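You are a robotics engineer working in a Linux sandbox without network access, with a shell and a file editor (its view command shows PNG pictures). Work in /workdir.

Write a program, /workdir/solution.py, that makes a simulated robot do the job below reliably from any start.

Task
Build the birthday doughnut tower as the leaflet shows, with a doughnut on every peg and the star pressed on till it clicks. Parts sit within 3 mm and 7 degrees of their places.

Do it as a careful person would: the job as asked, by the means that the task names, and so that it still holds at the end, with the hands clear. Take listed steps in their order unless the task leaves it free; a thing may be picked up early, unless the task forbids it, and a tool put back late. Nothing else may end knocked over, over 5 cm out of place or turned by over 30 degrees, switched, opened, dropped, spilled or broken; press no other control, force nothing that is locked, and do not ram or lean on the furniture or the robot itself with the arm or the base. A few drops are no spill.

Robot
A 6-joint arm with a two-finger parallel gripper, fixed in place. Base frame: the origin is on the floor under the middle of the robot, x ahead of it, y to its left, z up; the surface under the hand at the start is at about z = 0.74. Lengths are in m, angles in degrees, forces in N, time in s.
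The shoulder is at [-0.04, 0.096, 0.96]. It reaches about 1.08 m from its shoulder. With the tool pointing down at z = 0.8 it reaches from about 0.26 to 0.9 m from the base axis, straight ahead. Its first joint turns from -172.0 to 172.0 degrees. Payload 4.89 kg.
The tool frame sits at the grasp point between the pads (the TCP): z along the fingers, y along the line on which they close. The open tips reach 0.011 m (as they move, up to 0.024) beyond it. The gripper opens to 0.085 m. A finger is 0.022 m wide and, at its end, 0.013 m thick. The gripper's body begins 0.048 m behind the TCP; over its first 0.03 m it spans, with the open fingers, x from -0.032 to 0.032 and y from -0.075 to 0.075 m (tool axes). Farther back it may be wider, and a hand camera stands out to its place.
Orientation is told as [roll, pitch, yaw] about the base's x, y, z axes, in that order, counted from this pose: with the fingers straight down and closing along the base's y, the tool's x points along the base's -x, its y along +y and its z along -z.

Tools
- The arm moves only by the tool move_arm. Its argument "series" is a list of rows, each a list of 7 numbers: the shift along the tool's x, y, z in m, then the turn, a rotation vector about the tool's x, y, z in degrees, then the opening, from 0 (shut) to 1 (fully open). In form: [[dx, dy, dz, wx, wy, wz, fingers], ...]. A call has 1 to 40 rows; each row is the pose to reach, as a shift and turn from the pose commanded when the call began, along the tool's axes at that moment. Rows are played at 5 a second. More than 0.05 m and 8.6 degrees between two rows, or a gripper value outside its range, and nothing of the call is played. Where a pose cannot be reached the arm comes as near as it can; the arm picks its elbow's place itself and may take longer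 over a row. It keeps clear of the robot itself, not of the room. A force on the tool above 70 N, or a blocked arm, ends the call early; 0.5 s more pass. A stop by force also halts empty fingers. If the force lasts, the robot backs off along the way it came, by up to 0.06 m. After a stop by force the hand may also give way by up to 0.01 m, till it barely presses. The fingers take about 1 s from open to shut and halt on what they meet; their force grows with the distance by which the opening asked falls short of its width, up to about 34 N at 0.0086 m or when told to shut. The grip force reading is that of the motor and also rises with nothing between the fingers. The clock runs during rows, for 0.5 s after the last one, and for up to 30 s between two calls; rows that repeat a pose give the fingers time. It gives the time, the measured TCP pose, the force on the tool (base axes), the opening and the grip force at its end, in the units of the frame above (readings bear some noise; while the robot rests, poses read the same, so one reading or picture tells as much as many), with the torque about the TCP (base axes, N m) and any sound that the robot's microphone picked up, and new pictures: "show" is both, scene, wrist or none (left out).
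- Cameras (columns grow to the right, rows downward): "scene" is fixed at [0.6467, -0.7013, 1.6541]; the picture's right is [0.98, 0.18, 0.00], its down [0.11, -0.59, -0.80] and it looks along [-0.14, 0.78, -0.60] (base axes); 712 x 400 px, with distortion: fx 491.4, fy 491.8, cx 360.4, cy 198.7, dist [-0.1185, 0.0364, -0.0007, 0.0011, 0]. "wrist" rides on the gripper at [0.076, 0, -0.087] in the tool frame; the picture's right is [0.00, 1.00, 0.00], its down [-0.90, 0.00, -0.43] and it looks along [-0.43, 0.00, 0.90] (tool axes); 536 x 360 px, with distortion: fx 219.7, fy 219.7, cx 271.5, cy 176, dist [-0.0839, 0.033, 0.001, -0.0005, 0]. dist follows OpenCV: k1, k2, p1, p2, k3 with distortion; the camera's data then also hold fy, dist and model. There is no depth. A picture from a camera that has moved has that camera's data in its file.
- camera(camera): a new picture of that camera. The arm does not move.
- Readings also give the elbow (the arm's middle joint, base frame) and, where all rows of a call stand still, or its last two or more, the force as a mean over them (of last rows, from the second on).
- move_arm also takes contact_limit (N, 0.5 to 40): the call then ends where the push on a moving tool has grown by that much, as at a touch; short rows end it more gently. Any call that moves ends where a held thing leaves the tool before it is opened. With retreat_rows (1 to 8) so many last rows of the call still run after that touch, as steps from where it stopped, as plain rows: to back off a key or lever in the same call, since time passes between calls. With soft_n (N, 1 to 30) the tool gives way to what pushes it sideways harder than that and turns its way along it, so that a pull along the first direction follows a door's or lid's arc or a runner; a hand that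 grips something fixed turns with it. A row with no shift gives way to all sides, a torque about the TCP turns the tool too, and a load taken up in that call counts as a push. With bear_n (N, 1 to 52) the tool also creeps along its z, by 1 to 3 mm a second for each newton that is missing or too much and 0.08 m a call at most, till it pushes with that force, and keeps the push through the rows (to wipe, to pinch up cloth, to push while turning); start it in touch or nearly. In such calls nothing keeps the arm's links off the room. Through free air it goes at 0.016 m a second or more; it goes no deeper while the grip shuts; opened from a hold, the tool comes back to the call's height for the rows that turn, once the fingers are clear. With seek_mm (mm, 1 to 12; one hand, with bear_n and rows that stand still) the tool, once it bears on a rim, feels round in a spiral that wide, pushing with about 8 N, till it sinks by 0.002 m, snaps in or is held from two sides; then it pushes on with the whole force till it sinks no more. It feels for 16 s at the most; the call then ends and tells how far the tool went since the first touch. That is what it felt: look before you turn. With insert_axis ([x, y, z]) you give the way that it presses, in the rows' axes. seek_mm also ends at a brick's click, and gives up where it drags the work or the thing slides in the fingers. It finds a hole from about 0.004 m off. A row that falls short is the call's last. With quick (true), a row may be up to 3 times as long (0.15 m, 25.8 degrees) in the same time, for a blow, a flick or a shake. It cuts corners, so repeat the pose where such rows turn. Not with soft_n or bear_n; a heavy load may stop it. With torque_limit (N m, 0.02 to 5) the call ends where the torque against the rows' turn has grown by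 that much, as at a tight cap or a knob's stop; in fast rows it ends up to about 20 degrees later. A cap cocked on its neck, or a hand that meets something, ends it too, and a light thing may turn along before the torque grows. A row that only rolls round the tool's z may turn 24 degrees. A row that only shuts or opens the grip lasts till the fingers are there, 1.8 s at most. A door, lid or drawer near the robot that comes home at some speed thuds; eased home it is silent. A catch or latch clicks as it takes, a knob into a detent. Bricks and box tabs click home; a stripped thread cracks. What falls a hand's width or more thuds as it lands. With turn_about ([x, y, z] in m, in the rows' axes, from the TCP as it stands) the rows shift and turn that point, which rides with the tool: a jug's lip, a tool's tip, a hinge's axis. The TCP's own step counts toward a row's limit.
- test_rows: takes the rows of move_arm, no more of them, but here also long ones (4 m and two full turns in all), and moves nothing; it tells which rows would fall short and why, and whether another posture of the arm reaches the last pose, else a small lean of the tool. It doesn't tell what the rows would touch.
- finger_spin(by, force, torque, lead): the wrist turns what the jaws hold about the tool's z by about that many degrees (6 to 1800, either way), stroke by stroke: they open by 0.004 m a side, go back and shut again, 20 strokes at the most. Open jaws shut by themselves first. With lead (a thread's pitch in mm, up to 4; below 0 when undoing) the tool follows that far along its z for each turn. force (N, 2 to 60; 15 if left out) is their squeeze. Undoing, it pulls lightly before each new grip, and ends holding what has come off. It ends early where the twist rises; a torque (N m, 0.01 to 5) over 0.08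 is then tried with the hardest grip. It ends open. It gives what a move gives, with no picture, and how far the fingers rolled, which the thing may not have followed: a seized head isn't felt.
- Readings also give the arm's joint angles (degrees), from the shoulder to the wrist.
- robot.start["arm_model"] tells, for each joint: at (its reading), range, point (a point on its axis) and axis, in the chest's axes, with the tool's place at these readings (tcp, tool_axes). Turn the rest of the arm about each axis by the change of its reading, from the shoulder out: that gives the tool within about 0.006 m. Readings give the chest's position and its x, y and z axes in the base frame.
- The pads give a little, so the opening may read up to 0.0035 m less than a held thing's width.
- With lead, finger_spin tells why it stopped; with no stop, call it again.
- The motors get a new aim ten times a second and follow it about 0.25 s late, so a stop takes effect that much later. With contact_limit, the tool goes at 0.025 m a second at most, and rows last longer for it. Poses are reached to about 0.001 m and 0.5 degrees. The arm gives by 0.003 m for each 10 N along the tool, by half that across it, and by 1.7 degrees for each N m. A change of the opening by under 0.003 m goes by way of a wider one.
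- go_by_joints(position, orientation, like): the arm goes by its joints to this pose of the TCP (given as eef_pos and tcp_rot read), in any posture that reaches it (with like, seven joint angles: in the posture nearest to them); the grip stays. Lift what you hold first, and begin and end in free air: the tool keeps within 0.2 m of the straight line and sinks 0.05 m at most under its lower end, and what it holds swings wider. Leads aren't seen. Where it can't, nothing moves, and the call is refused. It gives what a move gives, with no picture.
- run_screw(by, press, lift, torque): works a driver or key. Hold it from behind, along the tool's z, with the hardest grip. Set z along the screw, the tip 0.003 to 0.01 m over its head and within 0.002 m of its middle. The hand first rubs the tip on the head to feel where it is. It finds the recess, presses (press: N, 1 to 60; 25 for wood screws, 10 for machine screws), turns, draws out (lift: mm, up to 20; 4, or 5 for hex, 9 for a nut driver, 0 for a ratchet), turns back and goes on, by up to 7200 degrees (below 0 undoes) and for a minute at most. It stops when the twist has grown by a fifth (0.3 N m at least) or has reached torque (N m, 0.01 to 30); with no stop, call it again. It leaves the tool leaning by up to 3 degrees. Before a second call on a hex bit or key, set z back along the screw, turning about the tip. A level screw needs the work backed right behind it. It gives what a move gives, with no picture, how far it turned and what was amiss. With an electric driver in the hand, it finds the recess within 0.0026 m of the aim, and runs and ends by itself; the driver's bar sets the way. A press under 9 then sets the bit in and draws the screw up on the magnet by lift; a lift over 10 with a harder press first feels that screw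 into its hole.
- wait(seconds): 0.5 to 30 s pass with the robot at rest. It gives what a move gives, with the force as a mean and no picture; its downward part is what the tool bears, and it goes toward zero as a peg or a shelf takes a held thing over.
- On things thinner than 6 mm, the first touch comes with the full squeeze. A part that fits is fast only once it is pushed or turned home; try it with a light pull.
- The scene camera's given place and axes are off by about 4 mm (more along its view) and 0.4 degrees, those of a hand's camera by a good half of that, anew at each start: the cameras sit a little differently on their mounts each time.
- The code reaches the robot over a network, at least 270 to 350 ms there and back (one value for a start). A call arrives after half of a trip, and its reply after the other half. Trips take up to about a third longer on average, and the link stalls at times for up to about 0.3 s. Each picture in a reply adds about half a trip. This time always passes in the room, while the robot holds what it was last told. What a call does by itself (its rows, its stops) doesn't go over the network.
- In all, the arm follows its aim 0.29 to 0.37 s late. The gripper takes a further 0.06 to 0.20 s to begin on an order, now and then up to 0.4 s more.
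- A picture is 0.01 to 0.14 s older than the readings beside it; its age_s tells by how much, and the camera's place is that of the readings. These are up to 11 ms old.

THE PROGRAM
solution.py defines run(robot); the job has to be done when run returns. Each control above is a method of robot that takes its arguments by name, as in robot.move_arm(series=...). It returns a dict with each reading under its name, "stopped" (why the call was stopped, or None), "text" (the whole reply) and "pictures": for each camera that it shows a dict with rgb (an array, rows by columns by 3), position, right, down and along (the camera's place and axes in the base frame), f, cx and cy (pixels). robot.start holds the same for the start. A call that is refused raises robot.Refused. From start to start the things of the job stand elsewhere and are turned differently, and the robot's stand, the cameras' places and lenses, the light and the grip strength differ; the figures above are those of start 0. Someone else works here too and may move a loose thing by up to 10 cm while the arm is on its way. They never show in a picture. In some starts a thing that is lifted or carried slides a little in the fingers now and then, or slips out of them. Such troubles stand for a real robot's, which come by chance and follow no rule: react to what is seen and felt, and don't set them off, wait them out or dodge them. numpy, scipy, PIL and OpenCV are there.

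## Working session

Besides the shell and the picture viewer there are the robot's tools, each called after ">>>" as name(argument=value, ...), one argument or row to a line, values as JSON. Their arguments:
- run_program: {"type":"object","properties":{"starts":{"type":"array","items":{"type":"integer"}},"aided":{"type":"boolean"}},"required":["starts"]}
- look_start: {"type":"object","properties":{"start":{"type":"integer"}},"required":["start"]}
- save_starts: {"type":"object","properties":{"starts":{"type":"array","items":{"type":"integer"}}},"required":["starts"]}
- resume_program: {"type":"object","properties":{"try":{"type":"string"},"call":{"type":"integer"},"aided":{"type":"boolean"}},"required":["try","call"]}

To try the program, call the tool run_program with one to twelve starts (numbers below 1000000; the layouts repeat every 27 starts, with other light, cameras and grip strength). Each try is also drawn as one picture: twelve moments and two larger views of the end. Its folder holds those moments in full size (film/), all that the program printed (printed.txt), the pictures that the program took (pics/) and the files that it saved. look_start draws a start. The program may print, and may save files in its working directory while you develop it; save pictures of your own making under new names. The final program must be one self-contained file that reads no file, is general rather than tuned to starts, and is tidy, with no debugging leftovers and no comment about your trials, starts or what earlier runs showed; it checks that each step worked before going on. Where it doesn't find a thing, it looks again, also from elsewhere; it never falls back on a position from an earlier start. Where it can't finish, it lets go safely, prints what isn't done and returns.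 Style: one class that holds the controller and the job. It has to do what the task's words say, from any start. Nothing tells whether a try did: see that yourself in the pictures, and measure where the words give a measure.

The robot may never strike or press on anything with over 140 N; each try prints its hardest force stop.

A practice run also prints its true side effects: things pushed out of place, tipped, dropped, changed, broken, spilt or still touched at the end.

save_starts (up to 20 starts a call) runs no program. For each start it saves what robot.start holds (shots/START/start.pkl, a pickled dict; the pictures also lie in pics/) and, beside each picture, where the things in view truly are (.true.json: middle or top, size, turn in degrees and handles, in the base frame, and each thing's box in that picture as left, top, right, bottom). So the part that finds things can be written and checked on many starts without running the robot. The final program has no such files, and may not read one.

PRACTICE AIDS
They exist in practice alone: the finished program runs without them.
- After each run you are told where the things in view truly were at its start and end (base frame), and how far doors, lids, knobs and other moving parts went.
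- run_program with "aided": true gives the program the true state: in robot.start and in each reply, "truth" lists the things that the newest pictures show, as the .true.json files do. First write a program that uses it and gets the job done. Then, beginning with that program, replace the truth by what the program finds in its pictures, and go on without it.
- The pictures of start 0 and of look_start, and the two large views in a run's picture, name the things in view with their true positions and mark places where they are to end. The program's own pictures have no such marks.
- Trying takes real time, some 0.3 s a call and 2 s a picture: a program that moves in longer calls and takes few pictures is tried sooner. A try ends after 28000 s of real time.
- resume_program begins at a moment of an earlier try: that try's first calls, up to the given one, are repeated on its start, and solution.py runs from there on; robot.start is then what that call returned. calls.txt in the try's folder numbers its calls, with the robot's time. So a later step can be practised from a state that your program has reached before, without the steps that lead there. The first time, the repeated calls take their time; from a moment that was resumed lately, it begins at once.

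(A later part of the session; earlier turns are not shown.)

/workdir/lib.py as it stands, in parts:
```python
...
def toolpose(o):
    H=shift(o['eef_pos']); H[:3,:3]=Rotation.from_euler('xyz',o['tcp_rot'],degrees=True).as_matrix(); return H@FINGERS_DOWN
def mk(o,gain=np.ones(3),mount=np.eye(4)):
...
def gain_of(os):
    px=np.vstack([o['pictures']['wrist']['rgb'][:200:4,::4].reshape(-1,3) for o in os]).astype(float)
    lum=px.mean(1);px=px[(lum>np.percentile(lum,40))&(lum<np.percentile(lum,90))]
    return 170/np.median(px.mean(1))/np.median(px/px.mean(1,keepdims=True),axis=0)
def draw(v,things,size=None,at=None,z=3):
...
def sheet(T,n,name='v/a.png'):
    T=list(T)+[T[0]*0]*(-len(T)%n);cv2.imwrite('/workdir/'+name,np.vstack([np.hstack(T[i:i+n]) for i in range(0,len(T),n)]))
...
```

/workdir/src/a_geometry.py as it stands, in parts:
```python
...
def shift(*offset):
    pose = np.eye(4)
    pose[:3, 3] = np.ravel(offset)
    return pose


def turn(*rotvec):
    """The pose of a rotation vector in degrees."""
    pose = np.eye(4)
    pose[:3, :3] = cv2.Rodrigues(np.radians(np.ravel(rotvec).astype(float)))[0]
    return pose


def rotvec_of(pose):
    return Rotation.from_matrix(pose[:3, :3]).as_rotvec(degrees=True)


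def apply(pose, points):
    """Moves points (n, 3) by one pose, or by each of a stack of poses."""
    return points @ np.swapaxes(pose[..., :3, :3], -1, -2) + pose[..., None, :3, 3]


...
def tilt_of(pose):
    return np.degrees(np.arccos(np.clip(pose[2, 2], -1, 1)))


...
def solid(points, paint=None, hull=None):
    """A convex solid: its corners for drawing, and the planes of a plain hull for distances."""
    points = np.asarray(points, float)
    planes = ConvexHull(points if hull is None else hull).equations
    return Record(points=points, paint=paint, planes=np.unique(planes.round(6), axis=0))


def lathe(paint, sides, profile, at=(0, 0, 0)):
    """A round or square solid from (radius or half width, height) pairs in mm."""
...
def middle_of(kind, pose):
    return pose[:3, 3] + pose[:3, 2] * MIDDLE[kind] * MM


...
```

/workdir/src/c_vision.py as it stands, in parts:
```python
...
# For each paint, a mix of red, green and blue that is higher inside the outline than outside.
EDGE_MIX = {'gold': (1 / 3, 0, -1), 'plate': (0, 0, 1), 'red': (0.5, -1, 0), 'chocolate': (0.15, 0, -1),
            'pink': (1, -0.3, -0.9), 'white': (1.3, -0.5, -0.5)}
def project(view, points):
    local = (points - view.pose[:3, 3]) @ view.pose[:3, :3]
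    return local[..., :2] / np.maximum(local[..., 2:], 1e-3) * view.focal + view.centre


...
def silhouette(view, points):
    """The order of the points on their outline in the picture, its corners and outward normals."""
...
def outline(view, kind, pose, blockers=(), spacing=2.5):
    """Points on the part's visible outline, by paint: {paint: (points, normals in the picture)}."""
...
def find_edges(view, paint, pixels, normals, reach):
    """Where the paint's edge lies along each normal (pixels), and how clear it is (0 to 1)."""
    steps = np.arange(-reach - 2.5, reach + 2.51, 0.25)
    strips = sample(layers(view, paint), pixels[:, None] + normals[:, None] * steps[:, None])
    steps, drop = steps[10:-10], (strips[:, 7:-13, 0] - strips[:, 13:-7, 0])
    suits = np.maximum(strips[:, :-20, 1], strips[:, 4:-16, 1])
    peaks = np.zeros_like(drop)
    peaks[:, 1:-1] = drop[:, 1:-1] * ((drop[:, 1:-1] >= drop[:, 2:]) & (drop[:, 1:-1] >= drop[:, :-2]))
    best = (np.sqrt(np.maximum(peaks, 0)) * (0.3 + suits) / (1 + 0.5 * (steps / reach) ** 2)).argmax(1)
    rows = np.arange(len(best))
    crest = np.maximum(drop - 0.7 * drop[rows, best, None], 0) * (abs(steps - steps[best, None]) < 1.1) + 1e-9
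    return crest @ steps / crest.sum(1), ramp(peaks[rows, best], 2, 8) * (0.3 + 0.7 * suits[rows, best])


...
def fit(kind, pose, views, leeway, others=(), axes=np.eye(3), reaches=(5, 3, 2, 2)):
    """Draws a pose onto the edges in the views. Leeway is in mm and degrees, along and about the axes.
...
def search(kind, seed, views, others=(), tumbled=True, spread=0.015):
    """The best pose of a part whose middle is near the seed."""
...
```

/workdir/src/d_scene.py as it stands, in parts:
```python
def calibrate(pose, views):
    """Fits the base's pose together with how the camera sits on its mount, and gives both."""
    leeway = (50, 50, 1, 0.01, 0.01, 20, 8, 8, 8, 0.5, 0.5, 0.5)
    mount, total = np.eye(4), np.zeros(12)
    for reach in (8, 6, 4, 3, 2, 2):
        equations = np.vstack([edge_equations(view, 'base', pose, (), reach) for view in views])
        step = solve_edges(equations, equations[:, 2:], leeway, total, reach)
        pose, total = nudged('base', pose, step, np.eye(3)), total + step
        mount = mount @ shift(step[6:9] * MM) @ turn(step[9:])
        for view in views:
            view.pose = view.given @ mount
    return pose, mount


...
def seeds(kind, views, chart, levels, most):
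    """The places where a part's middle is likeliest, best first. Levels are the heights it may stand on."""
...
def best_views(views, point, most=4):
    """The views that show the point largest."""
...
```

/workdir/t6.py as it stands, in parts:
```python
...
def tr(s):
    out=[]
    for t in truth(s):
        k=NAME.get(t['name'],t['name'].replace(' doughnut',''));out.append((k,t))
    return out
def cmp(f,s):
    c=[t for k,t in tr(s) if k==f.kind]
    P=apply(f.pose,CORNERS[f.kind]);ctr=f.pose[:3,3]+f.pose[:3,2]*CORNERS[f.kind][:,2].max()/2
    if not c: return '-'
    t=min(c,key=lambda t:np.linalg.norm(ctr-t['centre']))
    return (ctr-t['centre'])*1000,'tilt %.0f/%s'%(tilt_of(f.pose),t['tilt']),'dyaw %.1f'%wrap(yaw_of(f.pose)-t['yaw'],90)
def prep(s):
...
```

View /workdir/v/a.png

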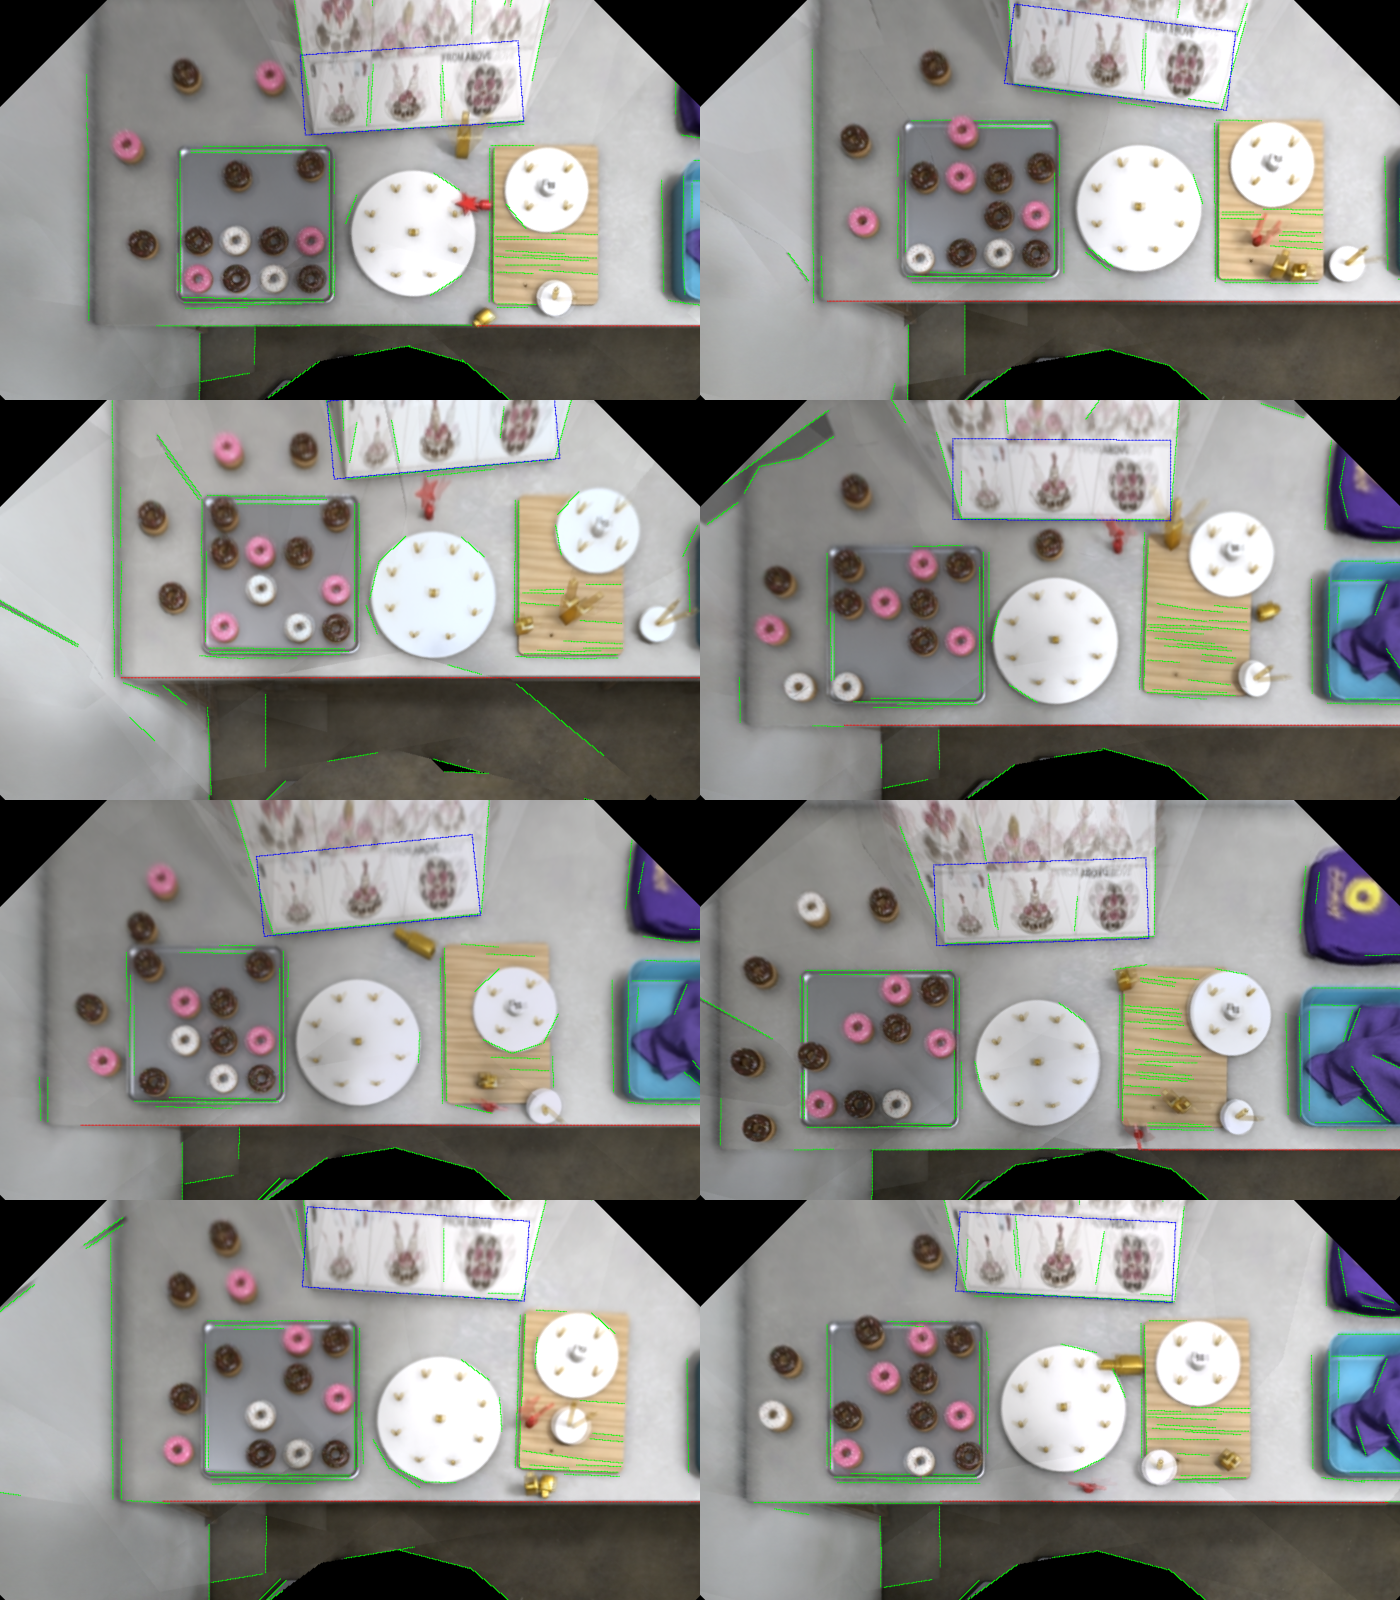

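```bash
cd /workdir; sed -i "/print('   leaflet'/d" src/d_scene.py; sed -i 's/    mount, total = np.eye(4), np.zeros(12)/    pose, mount, total = shift(*pose[:2, 3], TABLE_Z) @ turn(0, 0, yaw_of(pose)), np.eye(4), np.zeros(12)/' src/d_scene.py
cat > t7.py <<'E'
from t6 import *
T=[]
for s in map(int,sys.argv[1:]):
    V,ch,f,F,mount=prep(s);base=max(F,key=lambda x:x.score);W=[base]
    print('==',s,*cmp(base,s),mount[:3,3]*1000,rotvec_of(mount))
    for kind,n in (('chocolate',8),('pink',4),('white',2),('middle plate',1),('long pillar',1),('top plate',1),('short pillar',1),('star',1)):
        t0=time.time();R=[]
        for sd in seeds(kind,V[:8],ch,[0,.009],n+(2 if kind in DOUGHNUTS else 4 if 'pillar' in kind or 'top' in kind else 1)):
            vs=best_views(V[:8],sd)
            if vs: R.append(search(kind,sd,vs,W,tumbled=kind not in DOUGHNUTS))
        R.sort(key=lambda f:-f.score)
        if kind in DOUGHNUTS:
            E=[cmp(f,s) for f in R[:n]];E=np.array([e[0] for e in E if e!='-' and np.linalg.norm(e[0])<30]).reshape(-1,3)
            print(kind,np.array([f.score for f in R]),'tilt',[round(tilt_of(f.pose)) for f in R[:n]],'maxerr',abs(E).max(0) if len(E) else '',round(time.time()-t0,1))
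        else:
            print(kind,np.array([f.score for f in R]),*cmp(R[0],s),'tilt %.0f'%tilt_of(R[0].pose),round(time.time()-t0,1))
            v=best_views(V,middle_of(kind,R[0].pose))[0];T.append(draw(v,[R[0]],260,z=2))
        W+=R[:n]
sheet(T,5)
E
python t7.py 1 5 18 20 
```

```text
== 1 [0.44 0.51 0.13] tilt 0/0 dyaw -0.1 [0.45 2.19 2.74] [-0.23  0.13 -0.01]
chocolate [0.85 0.85 0.85 0.84 0.83 0.82 0.82 0.8  0.27 0.22] tilt [16, 16, 13, 17, 17, 17, 12, 17] maxerr [1.7  3.34 4.8 ] 1.5
pink [0.91 0.91 0.8  0.77 0.18 0.16] tilt [2, 1, 1, 1] maxerr [1.12 1.03 1.63] 1.3
white [0.92 0.88 0.31 0.27] tilt [6, 4] maxerr  1.8
middle plate [0.89 0.19] [1.42 0.53 1.77] tilt 2/0 dyaw -0.1 tilt 2 2.0
long pillar [0.8  0.38 0.34 0.22 0.02] [0.27 0.11 0.49] tilt 1/0 dyaw -4.0 tilt 1 2.4
top plate [0.94 0.49 0.33 0.33 0.06] [0.38 0.03 1.04] tilt 0/0 dyaw 43.7 tilt 0 3.7
short pillar [0.67 0.56 0.24 0.05 0.02] [ 0.1   0.9  -0.32] tilt 91/90 dyaw 2.6 tilt 91 3.5
star [0.81 0.81] - tilt 78 2.2
== 5 [ 0.26 -0.2   0.06] tilt 0/0 dyaw -0.1 [2.63 1.31 2.02] [0.01 0.08 0.19]
chocolate [0.89 0.86 0.84 0.83 0.81 0.79 0.75 0.69 0.27 0.12] tilt [17, 14, 15, 17, 17, 12, 10, 3] maxerr [2.53 3.5  3.65] 0.6
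pink [0.83 0.81 0.81 0.77 0.36 0.35] tilt [2, 3, 2, 2] maxerr [1.48 0.64 1.6 ] 0.5
white [0.95 0.94 0.04 0.  ] tilt [2, 1] maxerr  0.4
middle plate [0.88 0.35] [ 1.31 -0.29  1.84] tilt 2/0 dyaw 0.0 tilt 2 1.4
long pillar [0.64 0.42 0.3  0.06 0.02] [ 2.63 -0.93 -0.64] tilt 1/0 dyaw 11.1 tilt 1 3.3
top plate [0.95 0.39 0.32 0.14 0.08] [ 0.71 -0.73  1.69] tilt 3/0 dyaw -2.0 tilt 3 5.1
short pillar [0.59 0.31 0.06 0.03 0.02] [ 9.3   3.46 -6.68] tilt 8/0 dyaw -6.4 tilt 8 4.8
star [0.79 0.11] - tilt 0 2.3
== 18 [-0.19  1.47  0.32] tilt 0/0 dyaw 0.2 [ 1.57 -1.01 -1.93] [-0.09 -0.11 -0.15]
chocolate [0.95 0.94 0.82 0.82 0.8  0.79 0.72 0.71 0.67 0.19] tilt [15, 15, 14, 13, 14, 13, 2, 2] maxerr [4.07 6.89 3.36] 0.5
pink [0.86 0.81 0.8  0.79 0.27 0.2 ] tilt [4, 4, 1, 0] maxerr [0.37 1.38 3.94] 0.6
white [0.97 0.28 0.23 0.21] tilt [2, 6] maxerr  0.4
middle plate [0.94 0.11] [0.55 1.19 1.68] tilt 7/6 dyaw -0.2 tilt 7 1.4
long pillar [0.76 0.48 0.4  0.39 0.38] [-0.67  0.95  0.98] tilt 0/0 dyaw 1.7 tilt 0 2.2
top plate [0.45 0.36 0.28 0.25 0.25] [ 33.58 351.62  -9.54] tilt 112/14 dyaw 22.0 tilt 112 3.6
short pillar [0.77 0.55 0.51 0.51 0.28] [-0.89  0.4   2.62] tilt 3/0 dyaw 0.2 tilt 3 3.4
star [0.62 0.12] - tilt 0 1.4
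== 20 [-0.31  0.64  0.3 ] tilt 0/0 dyaw 0.5 [-0.85  0.62 -2.21] [-0.23  0.48  0.11]
chocolate [0.85 0.84 0.82 0.78 0.77 0.76 0.74 0.69 0.27 0.11] tilt [14, 17, 16, 4, 16, 9, 2, 2] maxerr [1.44 5.57 3.42] 0.5
pink [0.83 0.81 0.81 0.79 0.29 0.28] tilt [3, 2, 2, 3] maxerr [0.8  1.5  2.65] 0.5
white [0.92 0.88 0.   0.  ] tilt [12, 7] maxerr  0.6
middle plate [0.81 0.32] [-0.6   0.39  2.95] tilt 2/0 dyaw -0.4 tilt 2 1.2
long pillar [0.42 0.4  0.3  0.24 0.01] [ 2.08  3.04 12.16] tilt 2/0 dyaw 19.6 tilt 2 2.7
top plate [0.95 0.56 0.32 0.24 0.07] [-0.54  0.    2.48] tilt 1/0 dyaw -42.0 tilt 1 5.4
short pillar [0.65 0.6  0.15 0.04 0.01] [-0.61  0.28  1.08] tilt 90/90 dyaw -30.2 tilt 90 4.4
star [0.79] - tilt 1 1.3
```

View /workdir/v/a.png

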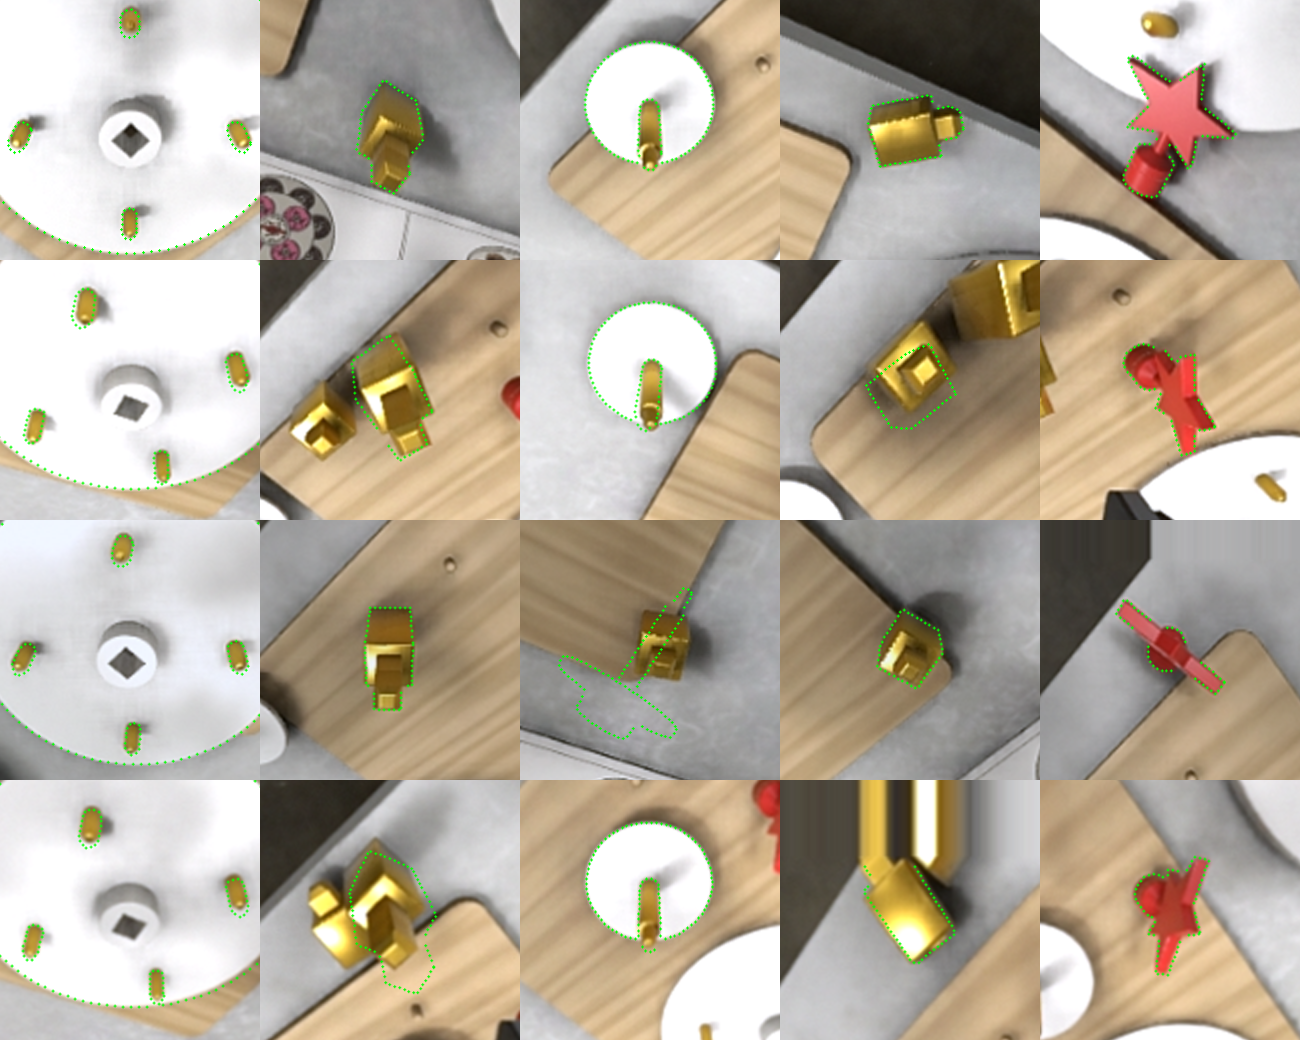

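```bash
cd /workdir; python - <<'E'
s=open('src/c_vision.py').read()
s=s.replace("'gold': (1 / 3, 0, -1)","'gold': (0.55, 0, -1)").replace("'chocolate': (0.15, 0, -1)","'chocolate': (0.45, 0, -1)")
s=s.replace("""    suits = np.maximum(strips[:, :-20, 1], strips[:, 4:-16, 1])
""","""    suits = np.maximum(strips[:, :-20, 1], strips[:, 4:-16, 1])
    if paint not in ('plate', 'white'):
        suits *= 1 - 0.7 * np.minimum(strips[:, 20:, 1], strips[:, 18:-2, 1])
""")
open('src/c_vision.py','w').write(s)
E
cat > t8.py <<'E'
from t6 import *
import lib
from scipy.optimize import least_squares
L3=pickle.load(open('runs/003_start0/log.pkl','rb'));L4=pickle.load(open('runs/004_start0/log.pkl','rb'));L5=pickle.load(open('runs/005_start0/log.pkl','rb'));L7=pickle.load(open('runs/007_start0/log.pkl','rb'))
g=gain_of(L7[:8]);V=[mk(o,g) for o in L4[:7]+L3[12:16]]
pose,mount=calibrate(shift(.402,.399,.74)@turn(0,0,50),V);print(pose[:3,3]*1000,mount[:3,3]*1000,rotvec_of(mount));np.save('m0.npy',mount)
M=lambda os:[mk(o,g,mount) for o in os]
def tune(make,q,cases,lee):
    q=np.array(q,float)
    for it in range(4):
        for k,_,_ in cases: SOLIDS[k]=make(k,q)
        cases=[(k,fit(k,p,vs,lee).pose,vs) for k,p,vs in cases]
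        obs=[]
        for k,p,vs in cases:
            for v in vs:
                for paint,(P,N) in outline(v,k,p).items():
                    px=project(v,P);m,w=find_edges(v,paint,px,N,2);obs.append((k,p,v,px+N*m[:,None],w))
        def res(x):
            r=[];S={k:make(k,x) for k,_,_ in cases}
            for k,p,v,E,w in obs:
                d=[]
                for pc in S[k]:
                    o=silhouette(v,apply(p,pc.points));d.append((E@o.normals.T-(o.corners*o.normals).sum(1)).max(1))
                r.append(np.min(d,0)*w)
            return np.r_[np.concatenate(r),(x-q)*.3]
        s=least_squares(res,q,loss='cauchy',f_scale=.4,diff_step=3e-3,max_nfev=12);q=s.x
    print(q,np.median(abs(s.fun)),[(np.round(p[:3,3]*1000,1),round(fit(k,p,vs,lee).score,2)) for k,p,vs in cases]);return cases
dn=lambda k,q:[lathe(k,36,list(zip(q[:7],[0,2.5,7,12,17,q[7]-2,q[7]])))]
C=tune(dn,[21,25.5,27.5,27.8,26.5,23,18,23],[('pink',shift(.194,.706,.744),M([L3[24],L3[25],L4[3],L4[4]])),('pink',shift(.247,.549,.744),M([L5[6],L4[0],L4[1],L4[6],L3[13],L3[25]])),('chocolate',shift(.247,.654,.744),M([L3[24],L3[25],L5[6],L4[3]])),('chocolate',shift(.194,.602,.744),M([L3[24],L3[25],L5[6],L4[3]])),('white',shift(.142,.654,.744),M([L3[24],L3[25],L5[6],L4[3]]))],(5,5,.01,.01,.01,.01))
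def octa(prof):
    return solid(np.array([(sx*a,sy*b,z) for h,c,z in prof for a,b in ((h,h-c),(h-c,h)) for sx in(-1,1) for sy in(-1,1)])*MM,'gold')
pl=lambda k,q:[octa([(q[0],q[1],0),(q[0],q[1],q[5 if k[0]=='l' else 7])]),octa([(q[2],q[3],q[5 if k[0]=='l' else 7]),(q[2],q[3],q[6 if k[0]=='l' else 8]-4),(q[4],q[3],q[6 if k[0]=='l' else 8])])]
cs=[('long pillar',shift(.563,.484,.74)@turn(0,0,-82),M([L3[16],L3[17],L4[7],L4[6]])),('short pillar',shift(.524,.519,.74)@turn(0,0,168),M([L3[16],L3[17],L4[7]]))]
for s in (8,11,18,1):
    V,ch,f,F,m=prep(s)
    for k,vs in (('long pillar',V[12:14]),('short pillar',V[14:16])):
        t=[t for kk,t in tr(s) if kk==k][0]
        if t['tilt']==0: cs.append((k,shift(*t['centre'][:2],t['foot_top_z'][0])@turn(0,0,t['yaw']),vs))
C2=tune(pl,[12,1.2,6,.5,3.5,52,87,30,43],cs,(5,5,.01,.01,.01,5))
sheet([draw(v,[Record(kind=k,pose=p)],260,z=3) for k,p,vs in C+C2[:5] for v in vs[:2]],5)
E
python t8.py
```

```text
Traceback (most recent call last):
  File "/workdir/t8.py", line 5, in <module>
    g=gain_of(L7[:8]);V=[mk(o,g) for o in L4[:7]+L3[12:16]]
                         ~~^^^^^
  File "/workdir/lib.py", line 12, in mk
    v=Record(rgb=rgb,given=P,pose=P@mount,focal=c['f'],centre=np.array([c['cx'],c['cy']]),tool=toolpose(o),tints={},layers={},width=o['width'])
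                                                                                               ~~~~~~~~^^^
  File "/workdir/lib.py", line 6, in toolpose
    H=shift(o['eef_pos']); H[:3,:3]=Rotation.from_euler('xyz',o['tcp_rot'],degrees=True).as_matrix(); return H@FINGERS_DOWN
            ~^^^^^^^^^^^
KeyError: 'eef_pos'
```

View /workdir/v/a.png

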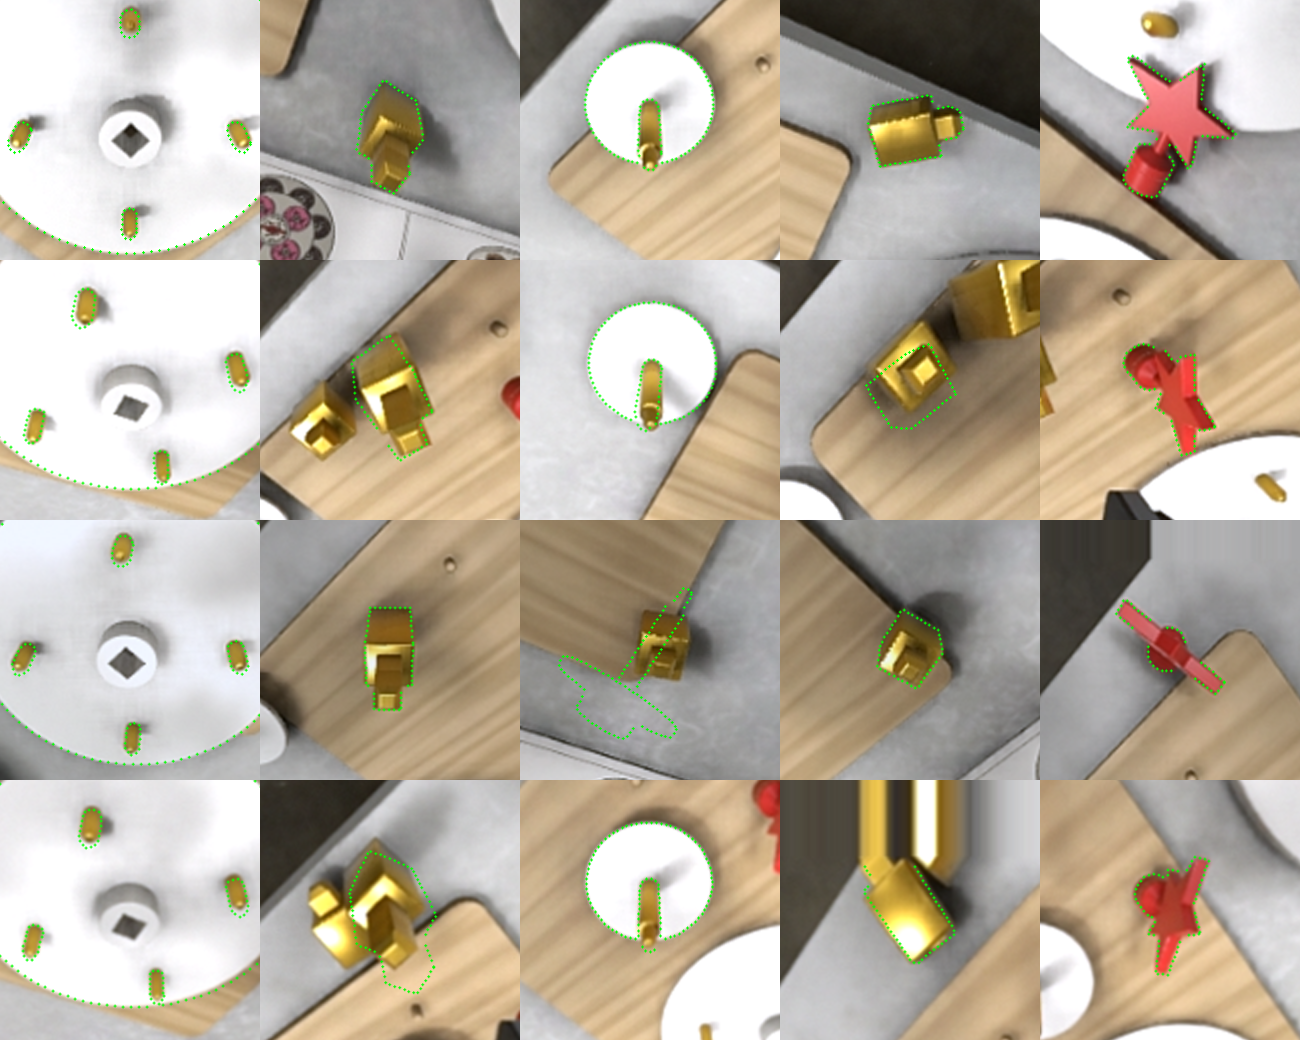

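```bash
cd /workdir; python - <<'E'
s=open('lib.py').read()
s=s.replace("    v=Record(rgb=rgb,","    if 'eef_pos' not in o: o=dict(o,width=.085)\n    v=Record(rgb=rgb,").replace("tool=toolpose(o),","tool=toolpose(o) if 'eef_pos' in o else P@np.linalg.inv(shift(CAMERA_AT)@turn(0,-25.5,0)@turn(0,0,90)),")
open('lib.py','w').write(s)
E
python t8.py
```

```text
[401.19 399.63 739.85] [ 3.12 -2.13  4.  ] [ 0.1  -0.17 -0.09]
[17.19 24.33 27.31 27.49 26.91 25.5  18.8  21.89] 0.2691163336946721 [(array([194. , 707.2, 744. ]), np.float64(0.79)), (array([246.3, 550.3, 744. ]), np.float64(0.77)), (array([246.2, 654.7, 744. ]), np.float64(0.67)), (array([194. , 602.4, 744. ]), np.float64(0.66)), (array([141.2, 655.4, 744. ]), np.float64(0.8))]
[11.51  0.57  5.78  0.    3.65 51.7  86.96 29.13 42.7 ] 0.1384967604196444 [(array([562.2, 484.7, 740. ]), np.float64(0.68)), (array([523.6, 520.1, 740. ]), np.float64(0.73)), (array([749.5, 188.8, 749. ]), np.float64(0.82)), (array([669.7, 237.5, 749. ]), np.float64(0.7)), (array([720.4, 427.7, 749. ]), np.float64(0.69)), (array([501.5, 189. , 749. ]), np.float64(0.78)), (array([595.9, 435.8, 749. ]), np.float64(0.7)), (array([698.9, 432.6, 740. ]), np.float64(0.59))]
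```

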